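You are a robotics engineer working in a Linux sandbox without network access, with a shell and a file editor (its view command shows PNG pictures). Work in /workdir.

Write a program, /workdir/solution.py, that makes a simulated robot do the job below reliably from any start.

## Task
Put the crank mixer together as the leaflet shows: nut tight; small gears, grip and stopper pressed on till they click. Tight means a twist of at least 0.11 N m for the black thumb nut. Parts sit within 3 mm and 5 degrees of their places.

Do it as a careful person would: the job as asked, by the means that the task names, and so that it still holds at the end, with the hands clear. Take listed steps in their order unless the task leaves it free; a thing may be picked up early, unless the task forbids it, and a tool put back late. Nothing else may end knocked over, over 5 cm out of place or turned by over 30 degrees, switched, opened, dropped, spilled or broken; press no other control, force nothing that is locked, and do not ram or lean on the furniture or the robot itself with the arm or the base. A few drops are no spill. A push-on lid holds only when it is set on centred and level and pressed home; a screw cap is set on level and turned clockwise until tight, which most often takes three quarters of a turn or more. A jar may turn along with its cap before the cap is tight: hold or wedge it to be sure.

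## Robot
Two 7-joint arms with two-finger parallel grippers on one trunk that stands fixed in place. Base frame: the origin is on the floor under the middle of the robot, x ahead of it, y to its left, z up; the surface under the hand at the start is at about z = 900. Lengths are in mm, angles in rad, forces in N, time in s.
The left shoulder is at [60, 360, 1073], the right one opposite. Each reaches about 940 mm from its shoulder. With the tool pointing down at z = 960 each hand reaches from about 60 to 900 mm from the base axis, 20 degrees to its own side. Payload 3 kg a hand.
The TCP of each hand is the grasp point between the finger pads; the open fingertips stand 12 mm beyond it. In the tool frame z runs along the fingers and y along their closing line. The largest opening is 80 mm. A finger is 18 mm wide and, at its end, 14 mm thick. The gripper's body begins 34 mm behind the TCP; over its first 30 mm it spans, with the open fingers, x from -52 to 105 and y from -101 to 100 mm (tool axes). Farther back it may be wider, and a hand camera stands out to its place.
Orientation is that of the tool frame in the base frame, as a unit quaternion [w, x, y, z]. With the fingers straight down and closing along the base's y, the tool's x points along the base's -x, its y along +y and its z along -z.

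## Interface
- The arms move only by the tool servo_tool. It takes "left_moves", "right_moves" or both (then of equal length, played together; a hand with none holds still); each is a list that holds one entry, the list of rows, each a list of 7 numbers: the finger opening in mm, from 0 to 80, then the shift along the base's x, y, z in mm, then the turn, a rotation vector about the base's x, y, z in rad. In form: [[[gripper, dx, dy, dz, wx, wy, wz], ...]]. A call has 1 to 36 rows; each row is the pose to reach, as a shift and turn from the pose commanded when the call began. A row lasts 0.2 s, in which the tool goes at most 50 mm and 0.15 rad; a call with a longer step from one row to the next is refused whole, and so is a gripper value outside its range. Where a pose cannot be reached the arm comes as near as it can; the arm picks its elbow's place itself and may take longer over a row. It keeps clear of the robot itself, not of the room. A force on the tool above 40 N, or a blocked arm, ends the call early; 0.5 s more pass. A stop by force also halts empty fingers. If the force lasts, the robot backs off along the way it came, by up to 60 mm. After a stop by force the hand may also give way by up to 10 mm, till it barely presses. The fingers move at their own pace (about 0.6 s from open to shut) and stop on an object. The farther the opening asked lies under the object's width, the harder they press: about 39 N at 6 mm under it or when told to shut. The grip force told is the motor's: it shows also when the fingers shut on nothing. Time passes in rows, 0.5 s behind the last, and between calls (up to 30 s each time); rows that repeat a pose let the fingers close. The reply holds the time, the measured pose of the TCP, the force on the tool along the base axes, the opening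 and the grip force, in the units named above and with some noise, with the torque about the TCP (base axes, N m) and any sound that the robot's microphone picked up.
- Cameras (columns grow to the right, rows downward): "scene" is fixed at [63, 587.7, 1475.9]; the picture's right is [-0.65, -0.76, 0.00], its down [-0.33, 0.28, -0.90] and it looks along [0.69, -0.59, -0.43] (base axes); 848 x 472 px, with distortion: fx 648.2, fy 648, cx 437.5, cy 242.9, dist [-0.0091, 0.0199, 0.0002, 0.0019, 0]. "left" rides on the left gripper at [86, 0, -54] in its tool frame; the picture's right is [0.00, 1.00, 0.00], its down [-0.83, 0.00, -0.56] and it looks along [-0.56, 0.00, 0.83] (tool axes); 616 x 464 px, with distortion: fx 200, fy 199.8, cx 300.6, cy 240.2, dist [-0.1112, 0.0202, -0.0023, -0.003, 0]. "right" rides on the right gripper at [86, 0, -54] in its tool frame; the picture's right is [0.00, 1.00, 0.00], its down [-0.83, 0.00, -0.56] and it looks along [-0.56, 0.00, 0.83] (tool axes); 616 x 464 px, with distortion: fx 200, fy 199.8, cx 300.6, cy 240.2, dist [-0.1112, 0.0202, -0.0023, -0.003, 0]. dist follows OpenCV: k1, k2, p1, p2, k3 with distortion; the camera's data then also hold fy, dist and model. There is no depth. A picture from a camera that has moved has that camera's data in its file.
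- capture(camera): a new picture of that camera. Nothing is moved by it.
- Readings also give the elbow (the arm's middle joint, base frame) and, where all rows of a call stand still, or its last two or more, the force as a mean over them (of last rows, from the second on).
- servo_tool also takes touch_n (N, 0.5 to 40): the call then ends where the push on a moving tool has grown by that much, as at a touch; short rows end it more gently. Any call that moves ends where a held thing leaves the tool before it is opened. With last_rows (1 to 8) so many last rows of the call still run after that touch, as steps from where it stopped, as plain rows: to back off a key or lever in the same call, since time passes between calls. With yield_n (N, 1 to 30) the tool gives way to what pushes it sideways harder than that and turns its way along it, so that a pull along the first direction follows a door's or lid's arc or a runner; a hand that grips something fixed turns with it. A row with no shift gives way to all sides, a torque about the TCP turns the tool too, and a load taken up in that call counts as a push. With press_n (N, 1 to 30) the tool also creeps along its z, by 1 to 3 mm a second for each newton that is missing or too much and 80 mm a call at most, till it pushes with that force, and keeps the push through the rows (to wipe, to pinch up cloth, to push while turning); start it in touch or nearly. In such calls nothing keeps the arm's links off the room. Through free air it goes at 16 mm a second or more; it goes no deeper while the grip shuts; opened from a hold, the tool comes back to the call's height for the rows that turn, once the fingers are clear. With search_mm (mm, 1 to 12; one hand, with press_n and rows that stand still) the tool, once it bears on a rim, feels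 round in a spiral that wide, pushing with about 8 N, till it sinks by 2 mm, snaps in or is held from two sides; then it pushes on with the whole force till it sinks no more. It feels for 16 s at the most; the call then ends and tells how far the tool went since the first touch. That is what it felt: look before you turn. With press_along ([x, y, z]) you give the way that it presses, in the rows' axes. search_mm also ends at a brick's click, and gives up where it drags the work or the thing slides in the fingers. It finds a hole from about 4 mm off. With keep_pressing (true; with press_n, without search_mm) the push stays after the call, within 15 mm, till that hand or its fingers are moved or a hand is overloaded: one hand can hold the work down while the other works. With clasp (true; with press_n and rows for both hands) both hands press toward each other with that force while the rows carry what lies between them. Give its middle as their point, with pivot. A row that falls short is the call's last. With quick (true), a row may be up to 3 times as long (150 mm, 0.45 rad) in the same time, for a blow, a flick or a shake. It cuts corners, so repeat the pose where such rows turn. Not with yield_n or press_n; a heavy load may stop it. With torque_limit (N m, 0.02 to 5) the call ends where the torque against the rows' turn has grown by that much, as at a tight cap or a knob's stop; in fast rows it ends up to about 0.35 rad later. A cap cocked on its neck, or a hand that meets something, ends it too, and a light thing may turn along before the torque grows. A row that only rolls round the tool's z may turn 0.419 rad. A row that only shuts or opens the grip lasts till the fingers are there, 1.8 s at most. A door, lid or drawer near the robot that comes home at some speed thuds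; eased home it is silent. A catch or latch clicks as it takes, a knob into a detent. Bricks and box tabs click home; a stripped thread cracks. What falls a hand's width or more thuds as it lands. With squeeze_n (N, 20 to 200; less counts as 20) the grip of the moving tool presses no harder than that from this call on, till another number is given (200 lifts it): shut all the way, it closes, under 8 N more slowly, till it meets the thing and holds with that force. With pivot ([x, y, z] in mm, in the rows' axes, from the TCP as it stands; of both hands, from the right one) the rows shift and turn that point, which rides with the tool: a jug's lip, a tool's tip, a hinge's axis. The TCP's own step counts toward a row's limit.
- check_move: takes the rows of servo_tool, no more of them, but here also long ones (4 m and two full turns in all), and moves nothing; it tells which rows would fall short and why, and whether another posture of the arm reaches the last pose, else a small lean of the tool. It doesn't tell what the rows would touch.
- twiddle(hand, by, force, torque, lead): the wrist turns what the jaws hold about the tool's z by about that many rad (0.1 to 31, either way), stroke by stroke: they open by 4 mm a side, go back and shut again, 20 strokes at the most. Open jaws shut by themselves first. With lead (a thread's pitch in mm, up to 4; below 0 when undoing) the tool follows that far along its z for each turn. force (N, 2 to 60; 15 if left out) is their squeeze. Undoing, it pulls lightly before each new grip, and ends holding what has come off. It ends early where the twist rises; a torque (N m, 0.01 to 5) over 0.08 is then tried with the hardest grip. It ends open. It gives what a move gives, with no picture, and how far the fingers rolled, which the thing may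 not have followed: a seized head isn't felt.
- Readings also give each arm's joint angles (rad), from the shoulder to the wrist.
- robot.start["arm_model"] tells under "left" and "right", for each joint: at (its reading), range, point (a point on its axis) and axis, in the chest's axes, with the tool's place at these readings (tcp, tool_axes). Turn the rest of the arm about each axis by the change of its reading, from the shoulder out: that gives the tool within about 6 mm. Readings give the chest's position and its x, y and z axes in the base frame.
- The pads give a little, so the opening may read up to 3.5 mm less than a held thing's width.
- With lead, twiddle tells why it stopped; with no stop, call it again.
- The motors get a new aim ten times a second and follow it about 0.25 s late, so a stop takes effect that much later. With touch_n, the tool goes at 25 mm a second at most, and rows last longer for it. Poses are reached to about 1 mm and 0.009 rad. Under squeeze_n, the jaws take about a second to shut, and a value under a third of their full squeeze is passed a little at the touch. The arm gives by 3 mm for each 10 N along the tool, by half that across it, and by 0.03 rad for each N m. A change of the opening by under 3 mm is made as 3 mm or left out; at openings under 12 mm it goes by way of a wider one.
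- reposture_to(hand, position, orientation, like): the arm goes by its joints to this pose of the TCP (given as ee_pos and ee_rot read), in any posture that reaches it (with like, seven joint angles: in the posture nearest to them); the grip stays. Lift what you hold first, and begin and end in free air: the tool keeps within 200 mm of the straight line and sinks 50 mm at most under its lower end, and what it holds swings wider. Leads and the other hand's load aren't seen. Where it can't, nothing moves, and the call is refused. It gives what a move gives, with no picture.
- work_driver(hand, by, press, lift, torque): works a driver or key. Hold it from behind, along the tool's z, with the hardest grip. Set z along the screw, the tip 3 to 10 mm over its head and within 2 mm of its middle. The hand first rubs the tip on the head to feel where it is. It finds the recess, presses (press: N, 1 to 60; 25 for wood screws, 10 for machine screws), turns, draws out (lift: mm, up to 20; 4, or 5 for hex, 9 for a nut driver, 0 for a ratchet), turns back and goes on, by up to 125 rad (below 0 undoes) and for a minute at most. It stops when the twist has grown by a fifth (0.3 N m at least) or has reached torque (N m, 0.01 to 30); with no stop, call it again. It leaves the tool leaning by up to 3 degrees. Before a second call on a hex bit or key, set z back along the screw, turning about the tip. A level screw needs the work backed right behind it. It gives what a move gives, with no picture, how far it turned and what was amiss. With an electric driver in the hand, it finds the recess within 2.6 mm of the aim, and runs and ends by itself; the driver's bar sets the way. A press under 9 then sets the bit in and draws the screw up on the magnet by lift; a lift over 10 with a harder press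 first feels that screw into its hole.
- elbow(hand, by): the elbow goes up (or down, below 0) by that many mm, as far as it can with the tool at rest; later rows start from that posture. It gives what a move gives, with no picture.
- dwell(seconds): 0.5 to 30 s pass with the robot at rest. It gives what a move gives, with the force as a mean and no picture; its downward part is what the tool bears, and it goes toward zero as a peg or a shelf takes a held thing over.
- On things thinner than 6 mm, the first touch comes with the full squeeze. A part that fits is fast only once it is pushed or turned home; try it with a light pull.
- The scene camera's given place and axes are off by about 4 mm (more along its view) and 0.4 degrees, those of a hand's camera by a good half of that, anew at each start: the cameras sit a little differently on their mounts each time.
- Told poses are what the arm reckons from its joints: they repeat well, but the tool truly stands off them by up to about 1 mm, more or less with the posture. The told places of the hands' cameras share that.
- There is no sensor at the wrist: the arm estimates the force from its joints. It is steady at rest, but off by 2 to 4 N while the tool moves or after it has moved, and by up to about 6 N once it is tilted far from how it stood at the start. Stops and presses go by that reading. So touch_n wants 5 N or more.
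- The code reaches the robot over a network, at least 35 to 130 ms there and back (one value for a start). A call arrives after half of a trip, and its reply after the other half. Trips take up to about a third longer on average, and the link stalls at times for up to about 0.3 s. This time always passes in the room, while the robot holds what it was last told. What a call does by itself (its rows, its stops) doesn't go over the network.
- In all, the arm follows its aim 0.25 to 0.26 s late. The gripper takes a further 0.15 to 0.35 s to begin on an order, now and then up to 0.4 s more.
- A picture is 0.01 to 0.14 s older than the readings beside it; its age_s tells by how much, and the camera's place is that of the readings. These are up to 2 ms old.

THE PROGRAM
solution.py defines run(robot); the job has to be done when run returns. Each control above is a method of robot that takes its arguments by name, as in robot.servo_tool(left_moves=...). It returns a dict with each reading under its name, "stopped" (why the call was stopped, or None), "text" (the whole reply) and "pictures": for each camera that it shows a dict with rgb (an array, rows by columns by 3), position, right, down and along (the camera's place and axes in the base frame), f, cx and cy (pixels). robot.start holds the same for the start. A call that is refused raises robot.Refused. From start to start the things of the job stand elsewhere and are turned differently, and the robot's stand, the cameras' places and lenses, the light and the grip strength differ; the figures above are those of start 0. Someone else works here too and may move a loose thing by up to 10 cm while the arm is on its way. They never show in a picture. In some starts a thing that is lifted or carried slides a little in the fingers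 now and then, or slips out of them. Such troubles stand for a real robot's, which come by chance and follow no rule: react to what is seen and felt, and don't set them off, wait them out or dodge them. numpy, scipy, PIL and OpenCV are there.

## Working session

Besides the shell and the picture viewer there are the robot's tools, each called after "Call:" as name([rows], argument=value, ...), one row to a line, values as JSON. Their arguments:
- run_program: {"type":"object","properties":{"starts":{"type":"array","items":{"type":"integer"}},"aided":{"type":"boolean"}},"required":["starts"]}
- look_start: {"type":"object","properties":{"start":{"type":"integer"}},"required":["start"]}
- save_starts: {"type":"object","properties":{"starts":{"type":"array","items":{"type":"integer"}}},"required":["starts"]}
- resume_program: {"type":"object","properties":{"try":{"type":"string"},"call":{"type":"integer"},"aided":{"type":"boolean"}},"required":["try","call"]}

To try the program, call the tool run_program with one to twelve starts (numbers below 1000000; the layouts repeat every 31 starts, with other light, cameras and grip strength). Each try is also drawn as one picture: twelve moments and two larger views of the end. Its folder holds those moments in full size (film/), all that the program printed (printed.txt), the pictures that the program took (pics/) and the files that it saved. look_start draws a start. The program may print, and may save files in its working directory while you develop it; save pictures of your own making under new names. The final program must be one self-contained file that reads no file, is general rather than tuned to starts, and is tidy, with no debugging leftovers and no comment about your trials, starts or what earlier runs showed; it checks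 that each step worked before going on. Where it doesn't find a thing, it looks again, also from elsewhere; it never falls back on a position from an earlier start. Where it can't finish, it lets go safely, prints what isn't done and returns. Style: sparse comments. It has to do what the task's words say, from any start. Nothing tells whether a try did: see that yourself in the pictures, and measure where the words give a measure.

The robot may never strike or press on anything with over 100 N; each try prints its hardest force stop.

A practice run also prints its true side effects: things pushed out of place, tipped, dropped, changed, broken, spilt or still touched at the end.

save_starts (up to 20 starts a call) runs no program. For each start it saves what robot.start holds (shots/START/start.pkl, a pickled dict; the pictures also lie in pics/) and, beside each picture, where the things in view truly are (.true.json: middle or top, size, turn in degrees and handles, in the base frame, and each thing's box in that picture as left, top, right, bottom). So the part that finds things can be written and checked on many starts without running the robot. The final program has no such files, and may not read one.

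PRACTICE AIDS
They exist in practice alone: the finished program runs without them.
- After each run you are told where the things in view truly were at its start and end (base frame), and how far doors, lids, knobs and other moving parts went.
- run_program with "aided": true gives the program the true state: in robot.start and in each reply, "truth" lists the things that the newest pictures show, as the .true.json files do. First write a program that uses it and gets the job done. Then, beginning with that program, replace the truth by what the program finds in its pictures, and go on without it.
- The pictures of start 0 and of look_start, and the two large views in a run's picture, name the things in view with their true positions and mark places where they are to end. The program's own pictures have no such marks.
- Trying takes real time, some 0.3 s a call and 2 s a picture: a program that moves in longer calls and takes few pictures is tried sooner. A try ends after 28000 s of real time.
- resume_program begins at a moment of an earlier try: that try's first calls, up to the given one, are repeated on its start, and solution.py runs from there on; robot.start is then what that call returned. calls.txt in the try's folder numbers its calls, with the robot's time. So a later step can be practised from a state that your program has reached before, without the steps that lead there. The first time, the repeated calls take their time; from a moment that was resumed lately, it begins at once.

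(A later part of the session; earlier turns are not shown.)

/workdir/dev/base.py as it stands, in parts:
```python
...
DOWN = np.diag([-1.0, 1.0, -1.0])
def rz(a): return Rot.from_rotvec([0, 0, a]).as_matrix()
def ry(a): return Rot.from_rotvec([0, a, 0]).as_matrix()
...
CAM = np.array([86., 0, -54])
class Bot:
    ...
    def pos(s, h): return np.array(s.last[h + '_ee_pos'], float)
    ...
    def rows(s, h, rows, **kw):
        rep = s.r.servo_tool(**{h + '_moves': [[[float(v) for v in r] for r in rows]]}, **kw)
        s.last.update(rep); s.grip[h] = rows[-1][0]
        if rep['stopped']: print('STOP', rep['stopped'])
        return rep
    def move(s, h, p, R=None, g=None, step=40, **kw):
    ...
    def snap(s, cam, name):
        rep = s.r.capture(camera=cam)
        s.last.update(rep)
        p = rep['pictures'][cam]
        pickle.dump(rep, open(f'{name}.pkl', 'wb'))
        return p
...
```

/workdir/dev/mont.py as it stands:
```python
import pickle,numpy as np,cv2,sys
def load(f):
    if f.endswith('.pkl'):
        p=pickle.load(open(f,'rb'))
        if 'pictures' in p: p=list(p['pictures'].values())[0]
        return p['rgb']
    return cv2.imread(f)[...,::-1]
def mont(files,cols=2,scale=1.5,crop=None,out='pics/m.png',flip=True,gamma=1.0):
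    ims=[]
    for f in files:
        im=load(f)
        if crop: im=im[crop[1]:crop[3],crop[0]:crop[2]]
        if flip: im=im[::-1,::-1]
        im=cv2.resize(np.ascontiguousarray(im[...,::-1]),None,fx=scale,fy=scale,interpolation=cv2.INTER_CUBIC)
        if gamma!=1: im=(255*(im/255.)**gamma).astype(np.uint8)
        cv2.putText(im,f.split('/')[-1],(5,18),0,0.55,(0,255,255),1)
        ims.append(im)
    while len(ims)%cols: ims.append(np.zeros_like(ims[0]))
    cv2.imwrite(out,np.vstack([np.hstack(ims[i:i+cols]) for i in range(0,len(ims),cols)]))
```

View /workdir/pics/m.png

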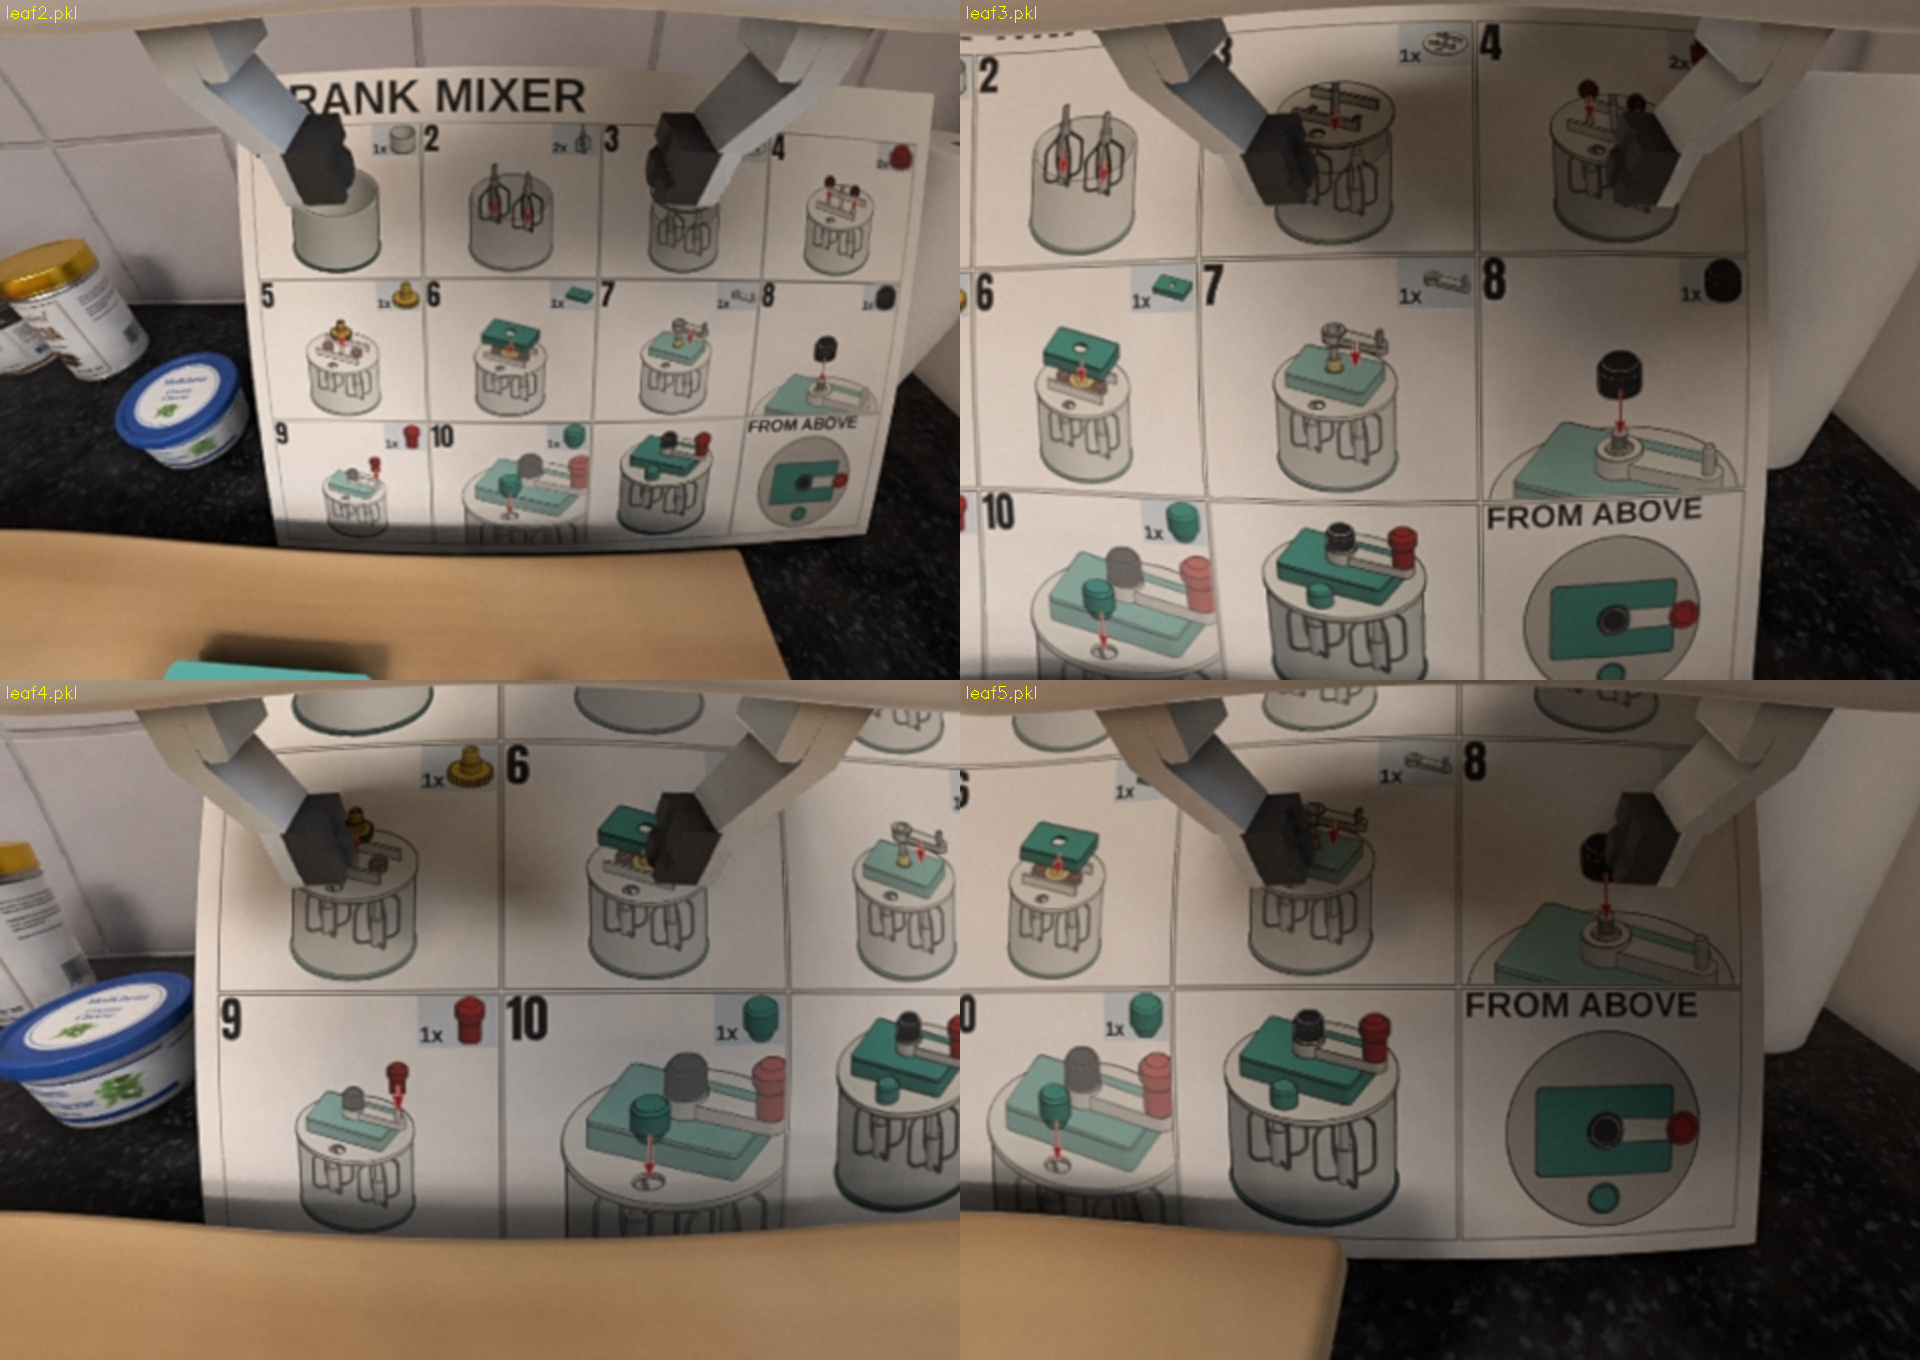

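View /workdir/runs/006_start15/film.png

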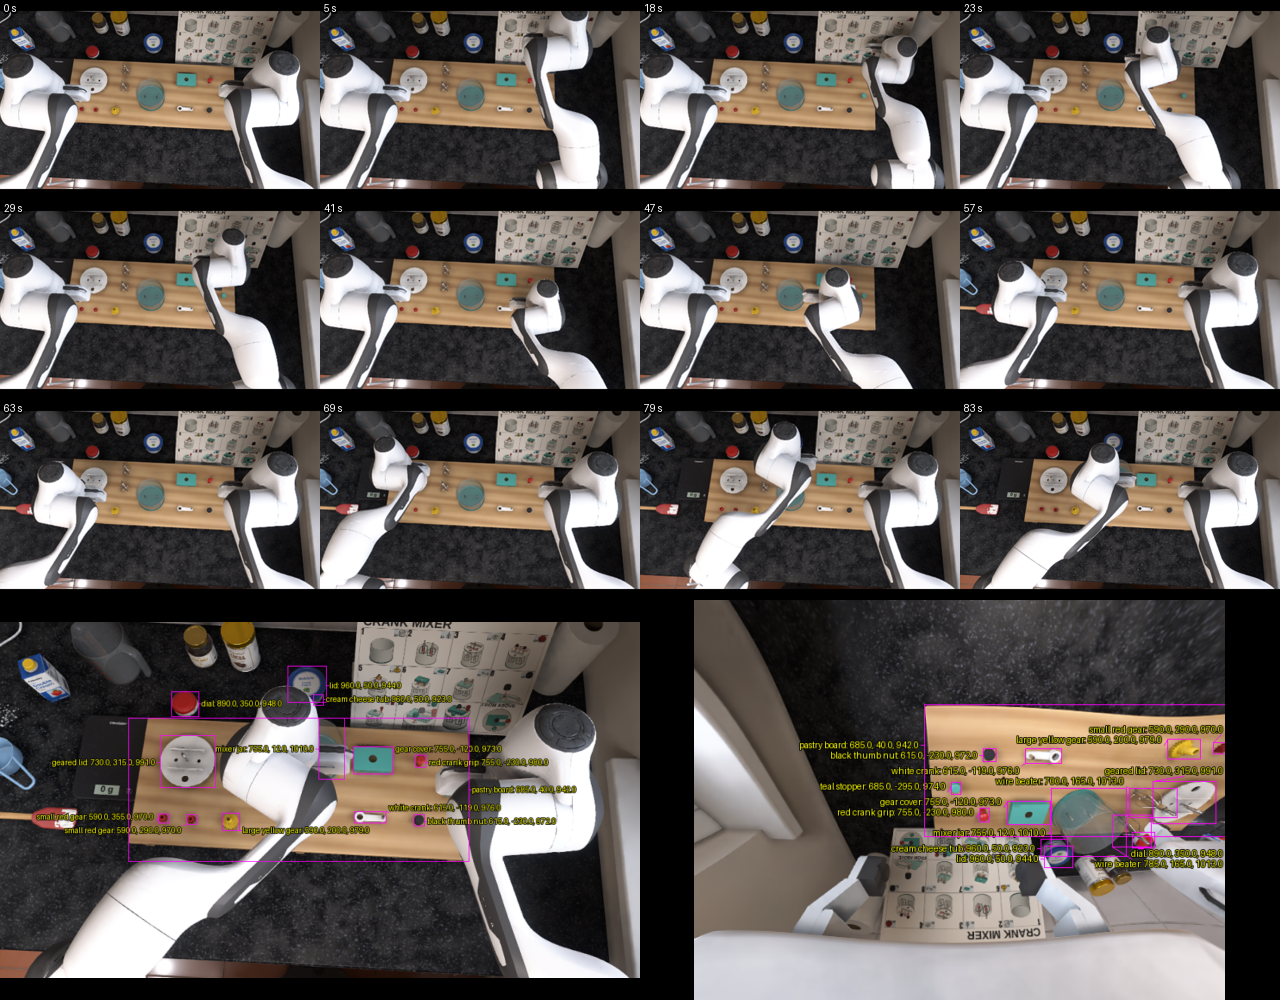

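View /workdir/pics/m2.png

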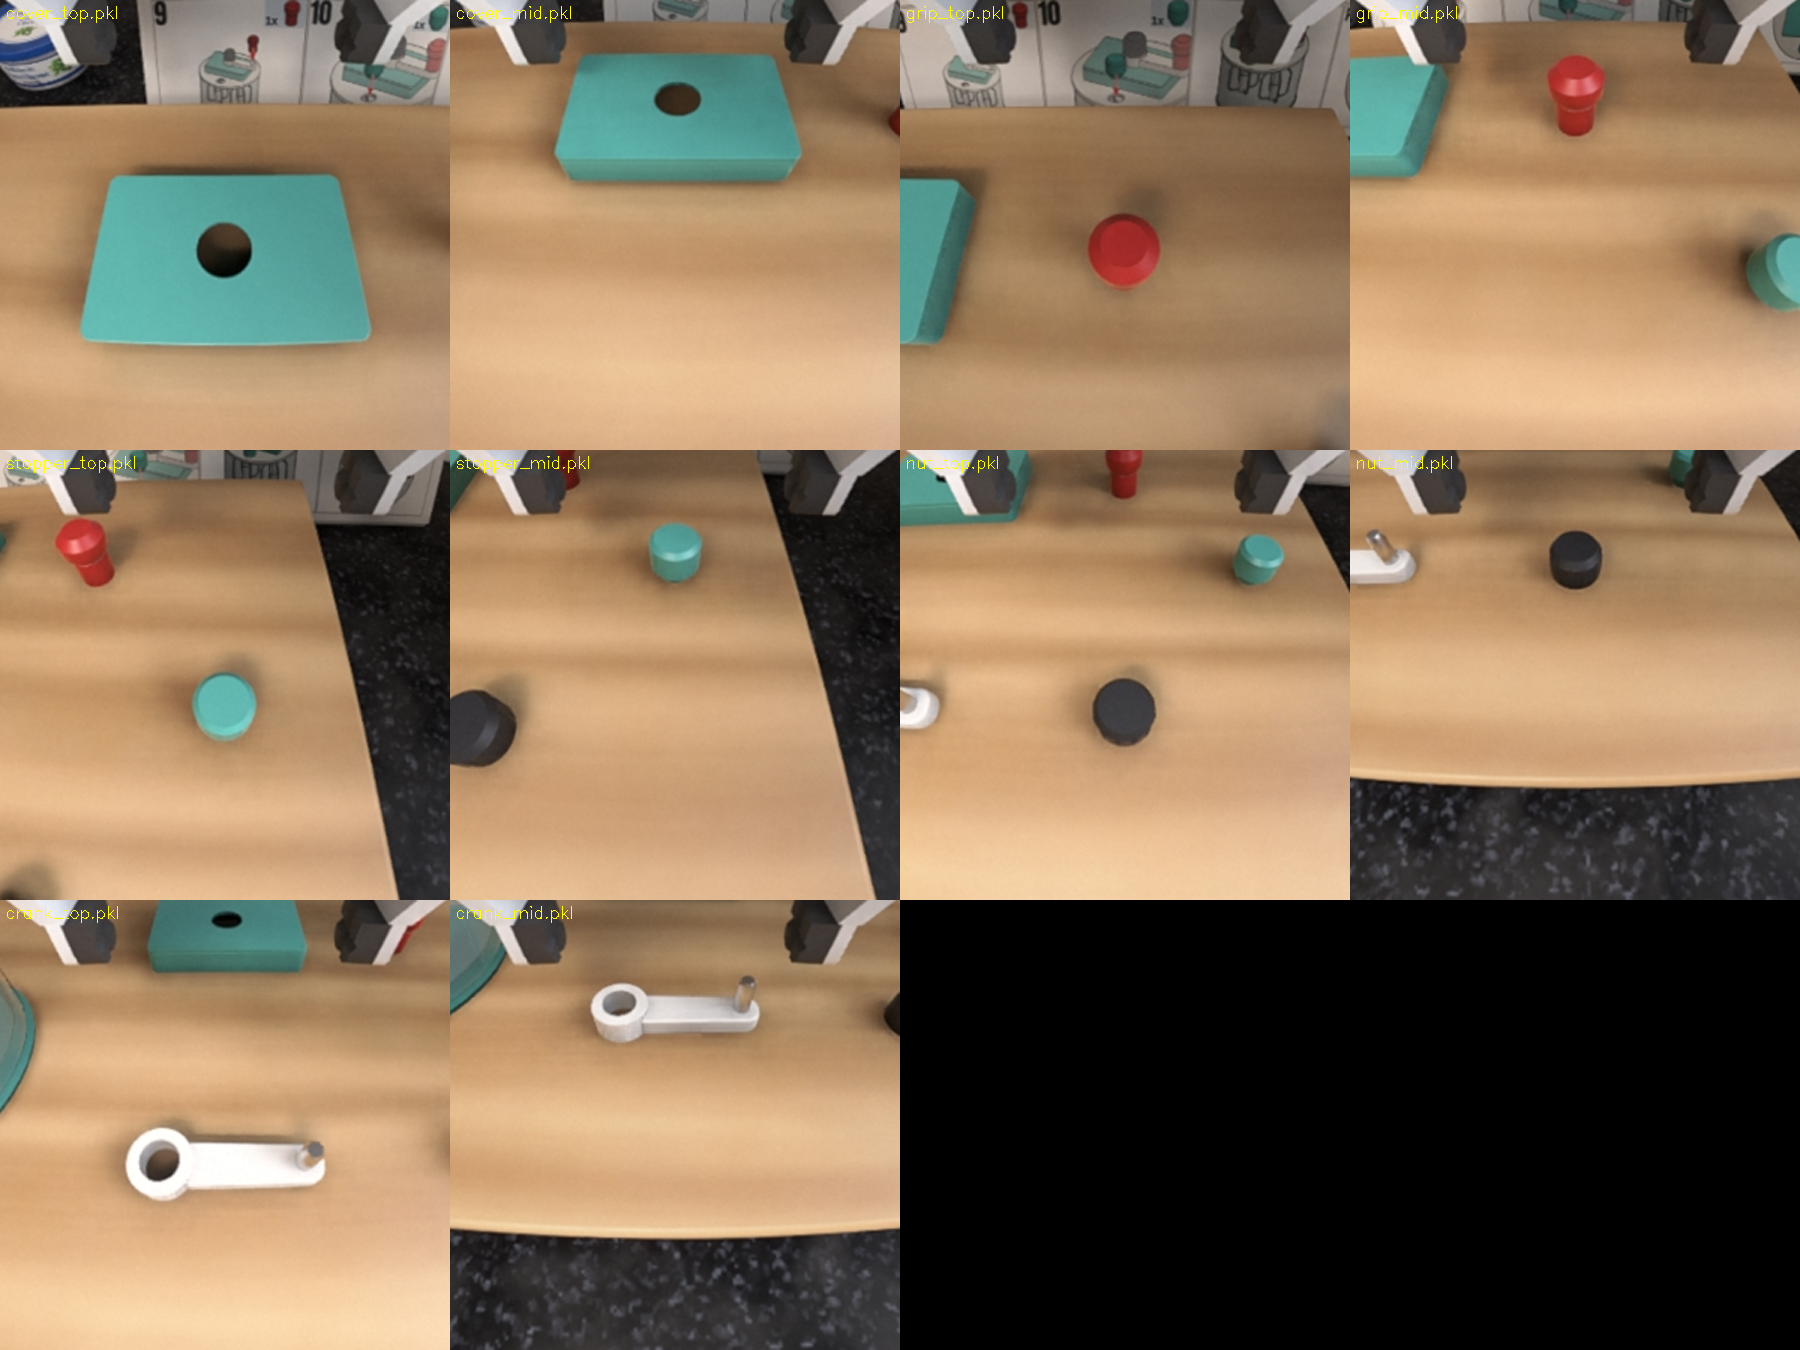

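View /workdir/pics/m3.png

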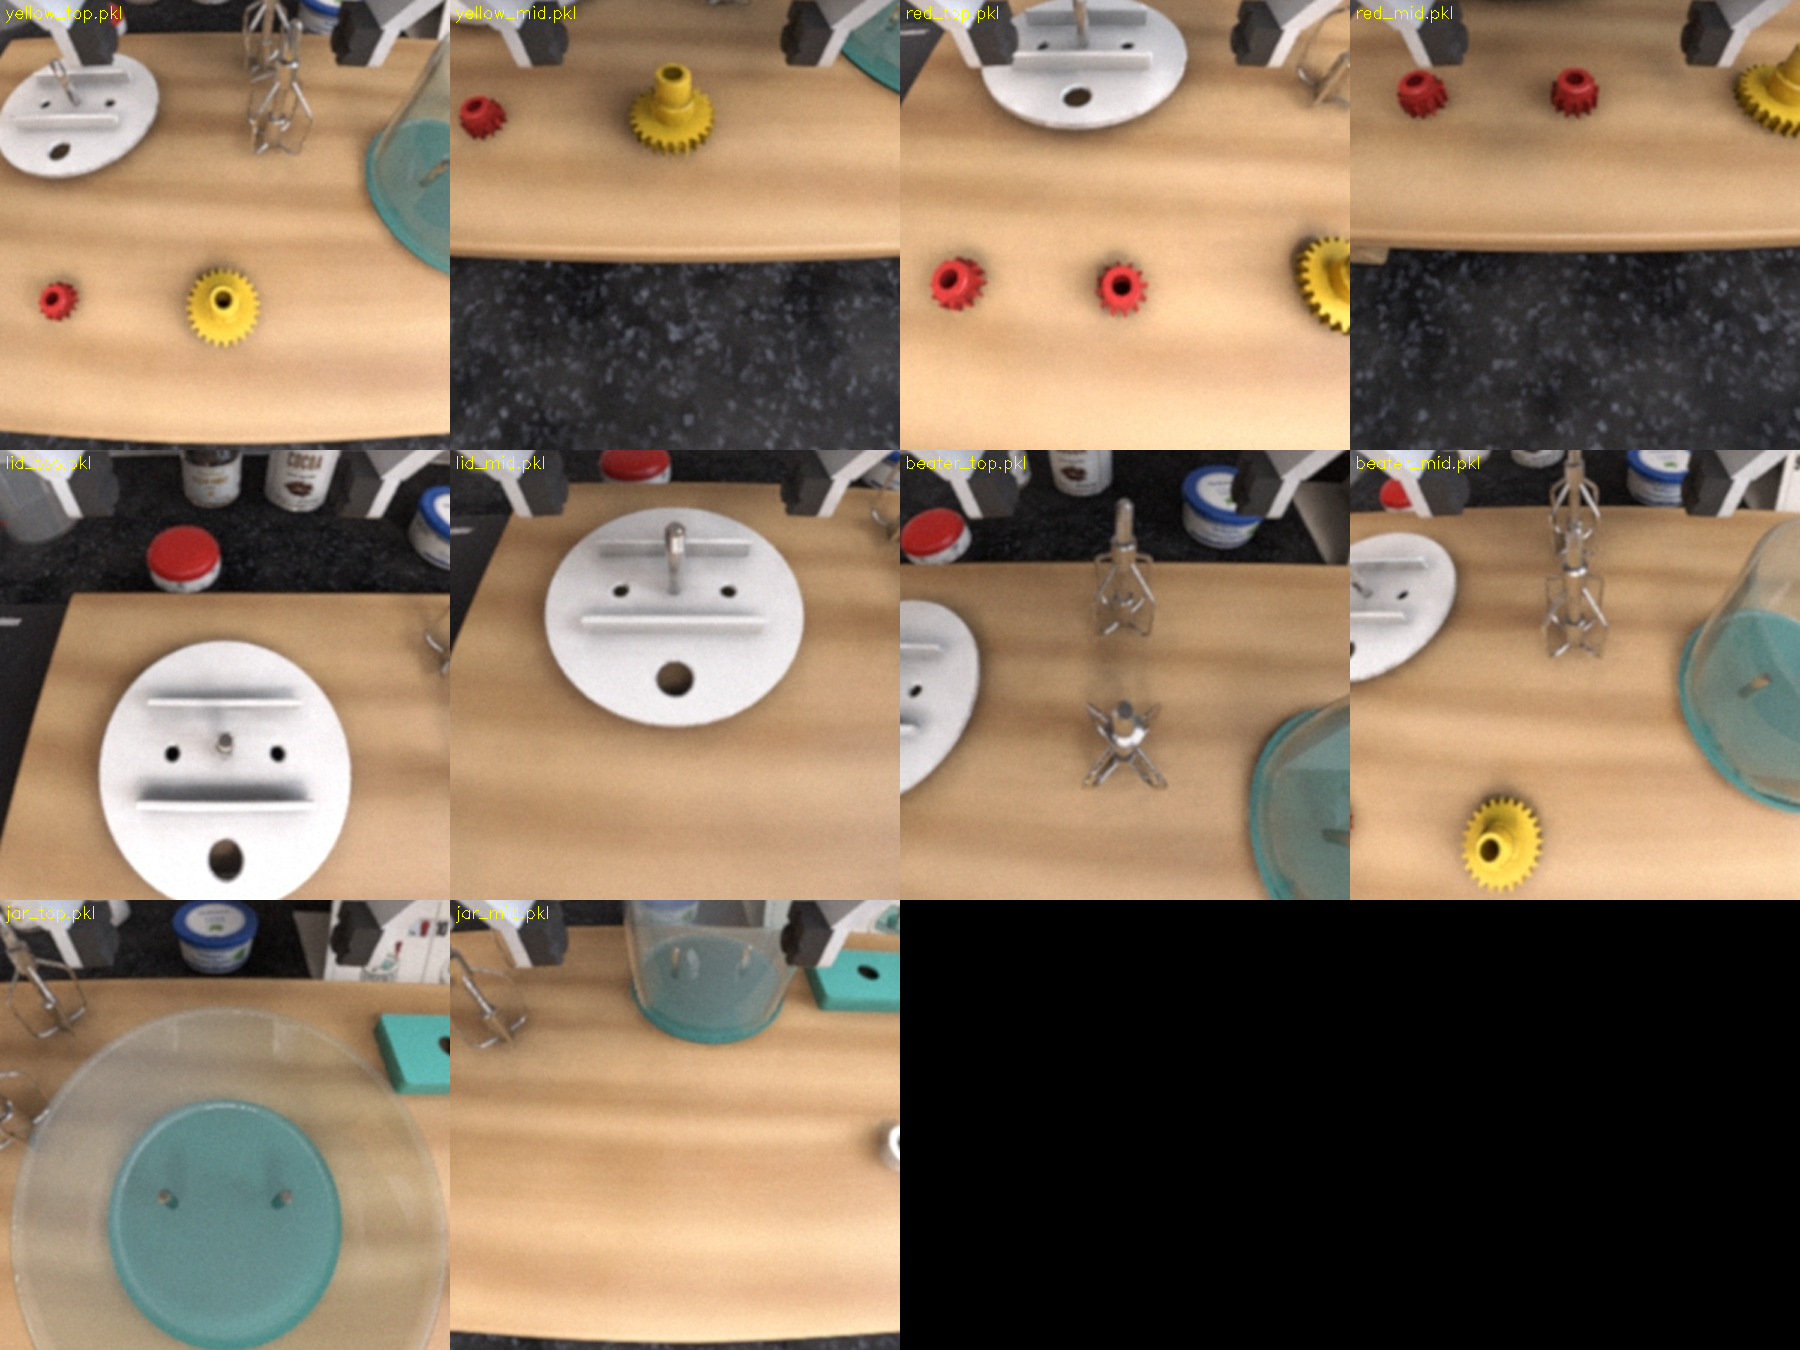

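```bash
cd /workdir; python3 - <<'E'
import pickle,numpy as np,cv2
for s in range(34):
    d=pickle.load(open(f'shots/{s}/start.pkl','rb'))
    o=[]
    for c in ('left','right'):
        p=d['pictures'][c]; g=p['rgb'].astype(np.float32).mean(2)
        body=g[420:460,200:400]
        noise=(body-cv2.GaussianBlur(body,(0,0),2)).std()
        gy=cv2.Sobel(g,cv2.CV_32F,0,1,ksize=1)[370:410,150:450]/2
        gs=np.median(np.abs(gy).max(0)/(np.abs(g[410,150:450]-g[370,150:450])+10))
        lap=np.abs(cv2.GaussianBlur(g,(0,0),.6)-cv2.GaussianBlur(g,(0,0),1.2))[:370]
        lap2=np.abs(cv2.GaussianBlur(g,(0,0),2)-cv2.GaussianBlur(g,(0,0),4))[:370]
        o.append('%s f%.0f c(%.0f,%.0f) k%.3f body%s n%.1f sh%.2f'%(c[0],p['f'],p['cx'],p['cy'],p['dist'][0],p['rgb'][420:460,200:400].mean((0,1)).round().astype(int),noise,np.percentile(lap,99.5)/np.percentile(lap2,99.5)))
    print(s,*o)
E
```

```text
0 l f200 c(301,240) k-0.111 body[185 188 183] n2.1 sh0.52 r f200 c(301,240) k-0.111 body[182 181 178] n0.7 sh0.67
1 l f200 c(301,240) k-0.111 body[202 186 180] n2.0 sh0.79 r f200 c(301,240) k-0.111 body[216 223 231] n0.8 sh0.54
2 l f200 c(301,240) k-0.111 body[188 200 212] n0.9 sh0.56 r f200 c(301,240) k-0.111 body[231 222 219] n0.7 sh0.55
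3 l f200 c(301,240) k-0.111 body[196 187 175] n2.0 sh0.43 r f200 c(301,240) k-0.111 body[252 243 231] n0.9 sh0.59
4 l f200 c(301,240) k-0.111 body[242 244 244] n1.3 sh0.42 r f200 c(301,240) k-0.111 body[222 217 211] n1.6 sh0.66
5 l f200 c(301,240) k-0.111 body[216 215 207] n1.0 sh0.67 r f200 c(301,240) k-0.111 body[184 184 179] n1.0 sh0.45
6 l f200 c(301,240) k-0.111 body[190 198 200] n1.7 sh0.67 r f200 c(301,240) k-0.111 body[211 212 212] n0.7 sh0.74
7 l f200 c(301,240) k-0.111 body[228 232 238] n1.1 sh0.74 r f200 c(301,240) k-0.111 body[235 237 242] n1.2 sh0.73
8 l f200 c(301,240) k-0.111 body[207 211 211] n0.9 sh0.58 r f200 c(301,240) k-0.111 body[151 155 159] n1.4 sh0.65
9 l f200 c(301,240) k-0.111 body[229 239 249] n0.9 sh0.43 r f200 c(301,240) k-0.111 body[222 225 228] n1.1 sh0.64
10 l f200 c(301,240) k-0.111 body[234 225 219] n1.0 sh0.62 r f200 c(301,240) k-0.111 body[221 210 201] n0.9 sh0.67
11 l f200 c(301,240) k-0.111 body[176 183 188] n1.0 sh0.85 r f200 c(301,240) k-0.111 body[189 201 211] n2.0 sh0.65
12 l f200 c(301,240) k-0.111 body[227 223 221] n1.8 sh0.57 r f200 c(301,240) k-0.111 body[254 254 254] n0.7 sh0.65
13 l f200 c(301,240) k-0.111 body[207 201 193] n1.0 sh0.67 r f200 c(301,240) k-0.111 body[183 188 191] n0.6 sh0.56
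14 l f200 c(301,240) k-0.111 body[215 212 215] n1.0 sh0.89 r f200 c(301,240) k-0.111 body[217 203 203] n0.7 sh0.48
15 l f200 c(301,240) k-0.111 body[229 221 225] n1.6 sh0.41 r f200 c(301,240) k-0.111 body[217 212 216] n0.9 sh0.61
16 l f200 c(301,240) k-0.111 body[176 177 177] n1.9 sh0.51 r f200 c(301,240) k-0.111 body[209 208 208] n1.3 sh0.53
17 l f200 c(301,240) k-0.111 body[231 229 230] n0.7 sh0.76 r f200 c(301,240) k-0.111 body[197 188 183] n1.9 sh0.50
18 l f200 c(301,240) k-0.111 body[190 186 186] n1.2 sh0.64 r f200 c(301,240) k-0.111 body[214 210 213] n2.0 sh0.71
19 l f200 c(301,240) k-0.111 body[202 201 206] n1.7 sh0.62 r f200 c(301,240) k-0.111 body[211 213 214] n1.7 sh0.60
20 l f200 c(301,240) k-0.111 body[180 185 183] n0.9 sh0.48 r f200 c(301,240) k-0.111 body[205 205 202] n1.1 sh0.49
21 l f200 c(301,240) k-0.111 body[193 187 178] n1.0 sh0.51 r f200 c(301,240) k-0.111 body[192 188 181] n0.9 sh0.55
22 l f200 c(301,240) k-0.111 body[197 189 186] n0.6 sh0.68 r f200 c(301,240) k-0.111 body[163 169 177] n2.1 sh0.64
23 l f200 c(301,240) k-0.111 body[200 204 212] n0.6 sh0.63 r f200 c(301,240) k-0.111 body[233 234 241] n1.0 sh0.62
24 l f200 c(301,240) k-0.111 body[202 199 187] n0.8 sh0.50 r f200 c(301,240) k-0.111 body[241 240 225] n0.9 sh0.54
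25 l f200 c(301,240) k-0.111 body[255 249 242] n0.7 sh0.69 r f200 c(301,240) k-0.111 body[224 219 213] n0.9 sh0.64
26 l f200 c(301,240) k-0.111 body[230 240 252] n1.6 sh0.60 r f200 c(301,240) k-0.111 body[208 220 231] n1.0 sh0.52
27 l f200 c(301,240) k-0.111 body[206 202 203] n1.1 sh0.81 r f200 c(301,240) k-0.111 body[218 229 236] n0.7 sh0.76
28 l f200 c(301,240) k-0.111 body[222 227 231] n1.4 sh0.62 r f200 c(301,240) k-0.111 body[185 192 191] n0.9 sh0.58
29 l f200 c(301,240) k-0.111 body[210 210 213] n0.8 sh0.77 r f200 c(301,240) k-0.111 body[191 190 191] n1.0 sh0.65
30 l f200 c(301,240) k-0.111 body[229 221 215] n1.5 sh0.81 r f200 c(301,240) k-0.111 body[205 200 199] n1.1 sh0.68
31 l f200 c(301,240) k-0.111 body[219 224 238] n0.7 sh0.55 r f200 c(301,240) k-0.111 body[210 220 236] n1.3 sh0.76
32 l f200 c(301,240) k-0.111 body[220 210 210] n0.8 sh0.50 r f200 c(301,240) k-0.111 body[220 221 223] n0.8 sh0.52
33 l f200 c(301,240) k-0.111 body[211 200 196] n1.7 sh0.53 r f200 c(301,240) k-0.111 body[214 214 215] n0.9 sh0.64
```

```bash
cd /workdir; cat dev/base.py > solution.py; cat >> solution.py <<'E'

def view(b, h, cam, tilt, yaw, name, via=None):
    R = rz(yaw) @ ry(-tilt) @ DOWN
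    p = np.array(cam, float) - R @ CAM
    if via:
        q = b.pos(h); b.move(h, [q[0], q[1], max(via, q[2])]); b.move(h, [p[0], p[1], max(via, p[2])], R)
    b.move(h, p, R)
    b.rows(h, [[b.grip[h], 0, 0, 0, 0, 0, 0]])
    if np.linalg.norm(b.pos(h) - p) > 3: print(name, b.pos(h), p.round(1))
    b.snap(h, name)

def run(robot):
    b = Bot(robot)
    T = {t['name']: np.array(t['centre']) for t in robot.start['truth']}
    for h, y in (('left', 300), ('right', -200)):
        k = 0
        for yaw, tilt, z in ((0, 0, 1060), (0.8, 0, 1060), (-0.8, 0, 1060), (0, -0.4, 1100), (0, 0, 1120), (0.8, -0.4, 1130), (-0.8, -0.4, 1130)):
            R = rz(yaw) @ ry(-tilt) @ DOWN
            b.move(h, [450, y, z], R); b.rows(h, [[80, 0, 0, 0, 0, 0, 0]]); b.snap(h, f'cal_{h}_{k}'); k += 1
    h = 'right'
    for nm in ['white crank', 'black thumb nut', 'teal stopper', 'red crank grip', 'gear cover']:
        s = nm.split()[-1]; t = T[nm]
        view(b, h, [t[0] - 25, t[1], 1055], 0, 0, s + '_top', via=1100)
        if s in ('crank', 'nut', 'stopper'):
            view(b, h, [t[0] - 55, t[1], 1005], 0.9, 0, s + '_side', via=1100)
    t = T['red crank grip']
    view(b, h, [t[0] - 55, t[1], 1005], 0.8, 0, 'grip_side', via=1100)
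    t = T['gear cover']
    view(b, h, [t[0] - 75, t[1] - 10, 1010], 0.8, 0, 'cover_side', via=1100)
    b.move(h, [600, -200, 1150]); b.move(h, [500, -300, 1250], DOWN)
    h = 'left'
    t = T['small red gear']; view(b, h, [t[0] - 15, t[1] + 20, 1055], 0, 0, 'red_top', via=1120)
    view(b, h, [t[0] - 45, t[1] + 10, 995], 0.9, 0, 'red_side', via=1120)
    t = T['large yellow gear']; view(b, h, [t[0] - 20, t[1], 1065], -0.3, 0, 'yellow_top', via=1120)
    view(b, h, [t[0] - 60, t[1], 1000], 1.0, 0, 'yellow_side', via=1120)
    t = T['geared lid']; view(b, h, [t[0] - 30, t[1], 1090], 0, 0, 'lid_top', via=1120)
    view(b, h, [t[0] - 105, t[1], 1010], 0.9, 0, 'lid_side', via=1120)
    view(b, h, [t[0] - 40, t[1] + 100, 1010], 0.9, -1.2, 'lid_side2', via=1130)
    t = T['wire beater']; view(b, h, [t[0] - 20, t[1], 1150], 0, 0, 'beater_top', via=1150)
    view(b, h, [t[0] - 130, t[1] + 20, 1030], 0.9, 0, 'beater_side', via=1150)
    view(b, h, [t[0] - 85, t[1] + 85, 1030], 0.9, -0.785, 'beater_side2', via=1150)
    t = T['mixer jar']; view(b, h, [t[0] - 20, t[1], 1150], 0, 0, 'jar_top', via=1170)
    view(b, h, [t[0] - 160, t[1], 1020], 0.95, 0, 'jar_side', via=1170)
E
```

```text
(no output)
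```

Call:
run_program(starts=[27], aided=true)

```text
start 27: the program ran to its end; ended at 175 s after 154 calls; force stops 2, the hardest at 40 N; side effects: none; picture: runs/007_start27/film.png
truly, at the start (base frame, mm): mixer jar middle [660.0, 40.0, 1010.0], turned -90.0 degrees; wire beater middle [785.0, 165.0, 1013.0], turned -90.0 degrees; wire beater middle [700.0, 165.0, 1013.0], turned -90.0 degrees; geared lid middle [730.0, 315.0, 991.0], turned -90.0 degrees; large yellow gear middle [590.0, 200.0, 979.0], turned -90.0 degrees; gear cover middle [755.0, -120.0, 973.0], turned -90.0 degrees; white crank middle [615.0, -119.0, 976.0], turned -90.0 degrees; small red gear middle [590.0, 355.0, 970.0], turned -90.0 degrees; small red gear middle [590.0, 290.0, 970.0], turned -90.0 degrees; black thumb nut middle [615.0, -230.0, 972.0], turned -90.0 degrees; red crank grip middle [755.0, -230.0, 980.0], turned -90.0 degrees; teal stopper middle [685.0, -295.0, 974.0], turned -90.0 degrees; pastry board middle [685.0, 40.0, 942.0], turned -90.0 degrees; kitchen scale tare button middle [664.0, 465.0, 919.0], slid to -0.0 (shut 0.0, open 2.0)
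truly, at the end (base frame, mm): mixer jar middle [660.0, 40.0, 1010.0], turned -90.0 degrees; wire beater middle [785.0, 165.0, 1013.0], turned -90.0 degrees; wire beater middle [700.0, 165.0, 1013.0], turned -90.0 degrees; geared lid middle [730.0, 315.0, 991.0], turned -90.0 degrees; large yellow gear middle [590.0, 200.0, 979.0], turned -90.0 degrees; gear cover middle [755.0, -120.0, 973.0], turned -90.0 degrees; white crank middle [615.0, -119.0, 976.0], turned -90.0 degrees; black thumb nut middle [615.0, -230.0, 972.0], turned -90.0 degrees; red crank grip middle [734.0, -280.0, 980.0], turned -87.0 degrees; teal stopper middle [685.0, -295.0, 974.0], turned -90.0 degrees; pastry board middle [685.0, 40.0, 942.0], turned -90.0 degrees; lid middle [960.0, 50.0, 944.0], turned -82.0 degrees; cream cheese tub middle [960.0, 50.0, 923.0], turned -82.0 degrees; dial middle [890.0, 350.0, 948.0], turned to 0.0 degrees (shut 0.0, open 355.0)
truly, parts that move: kitchen scale tare button slides from 0 (shut) to 2 (open) mm: -0 at the start, -0 to -0 on the way, -0 at the end; dial turns from 0 (shut) to 355 (open) degrees: 0 at the start, 0 to 0 on the way, 0 at the end
STOP stopped in row 3 (right hand): the force on the tool passed its limit at 40 N (the readings are from after the stop); the commanded pose is now the measured one
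crank_top [ 677.  -119.1 1015.4] [ 676. -119. 1001.]
stopper_top [ 745.9 -295.3 1004. ] [ 746. -295. 1001.]
STOP stopped in row 4 (left hand): the force on the tool passed its limit at 40 N (the readings are from after the stop); the commanded pose is now the measured one
yellow_top [ 637.3  200.8 1017.4] [636.2 200.  988. ]
```

```bash
cd /workdir; python3 - <<'E'
import sys;sys.path.insert(0,'dev')
from mont import *
d='runs/007_start27/'
mont([d+f'{k}.pkl' for k in ['crank_top','crank_side','nut_side','stopper_side','grip_side','cover_side','red_top','red_side','yellow_side']],cols=3,scale=2,crop=(150,30,450,330),out='pics/m2.png')
mont([d+f'{k}.pkl' for k in ['lid_side','lid_side2','beater_side','beater_side2','jar_side','jar_top']],cols=2,scale=1.8,crop=(50,30,550,380),out='pics/m3.png')
E
```

```text
(no output)
```

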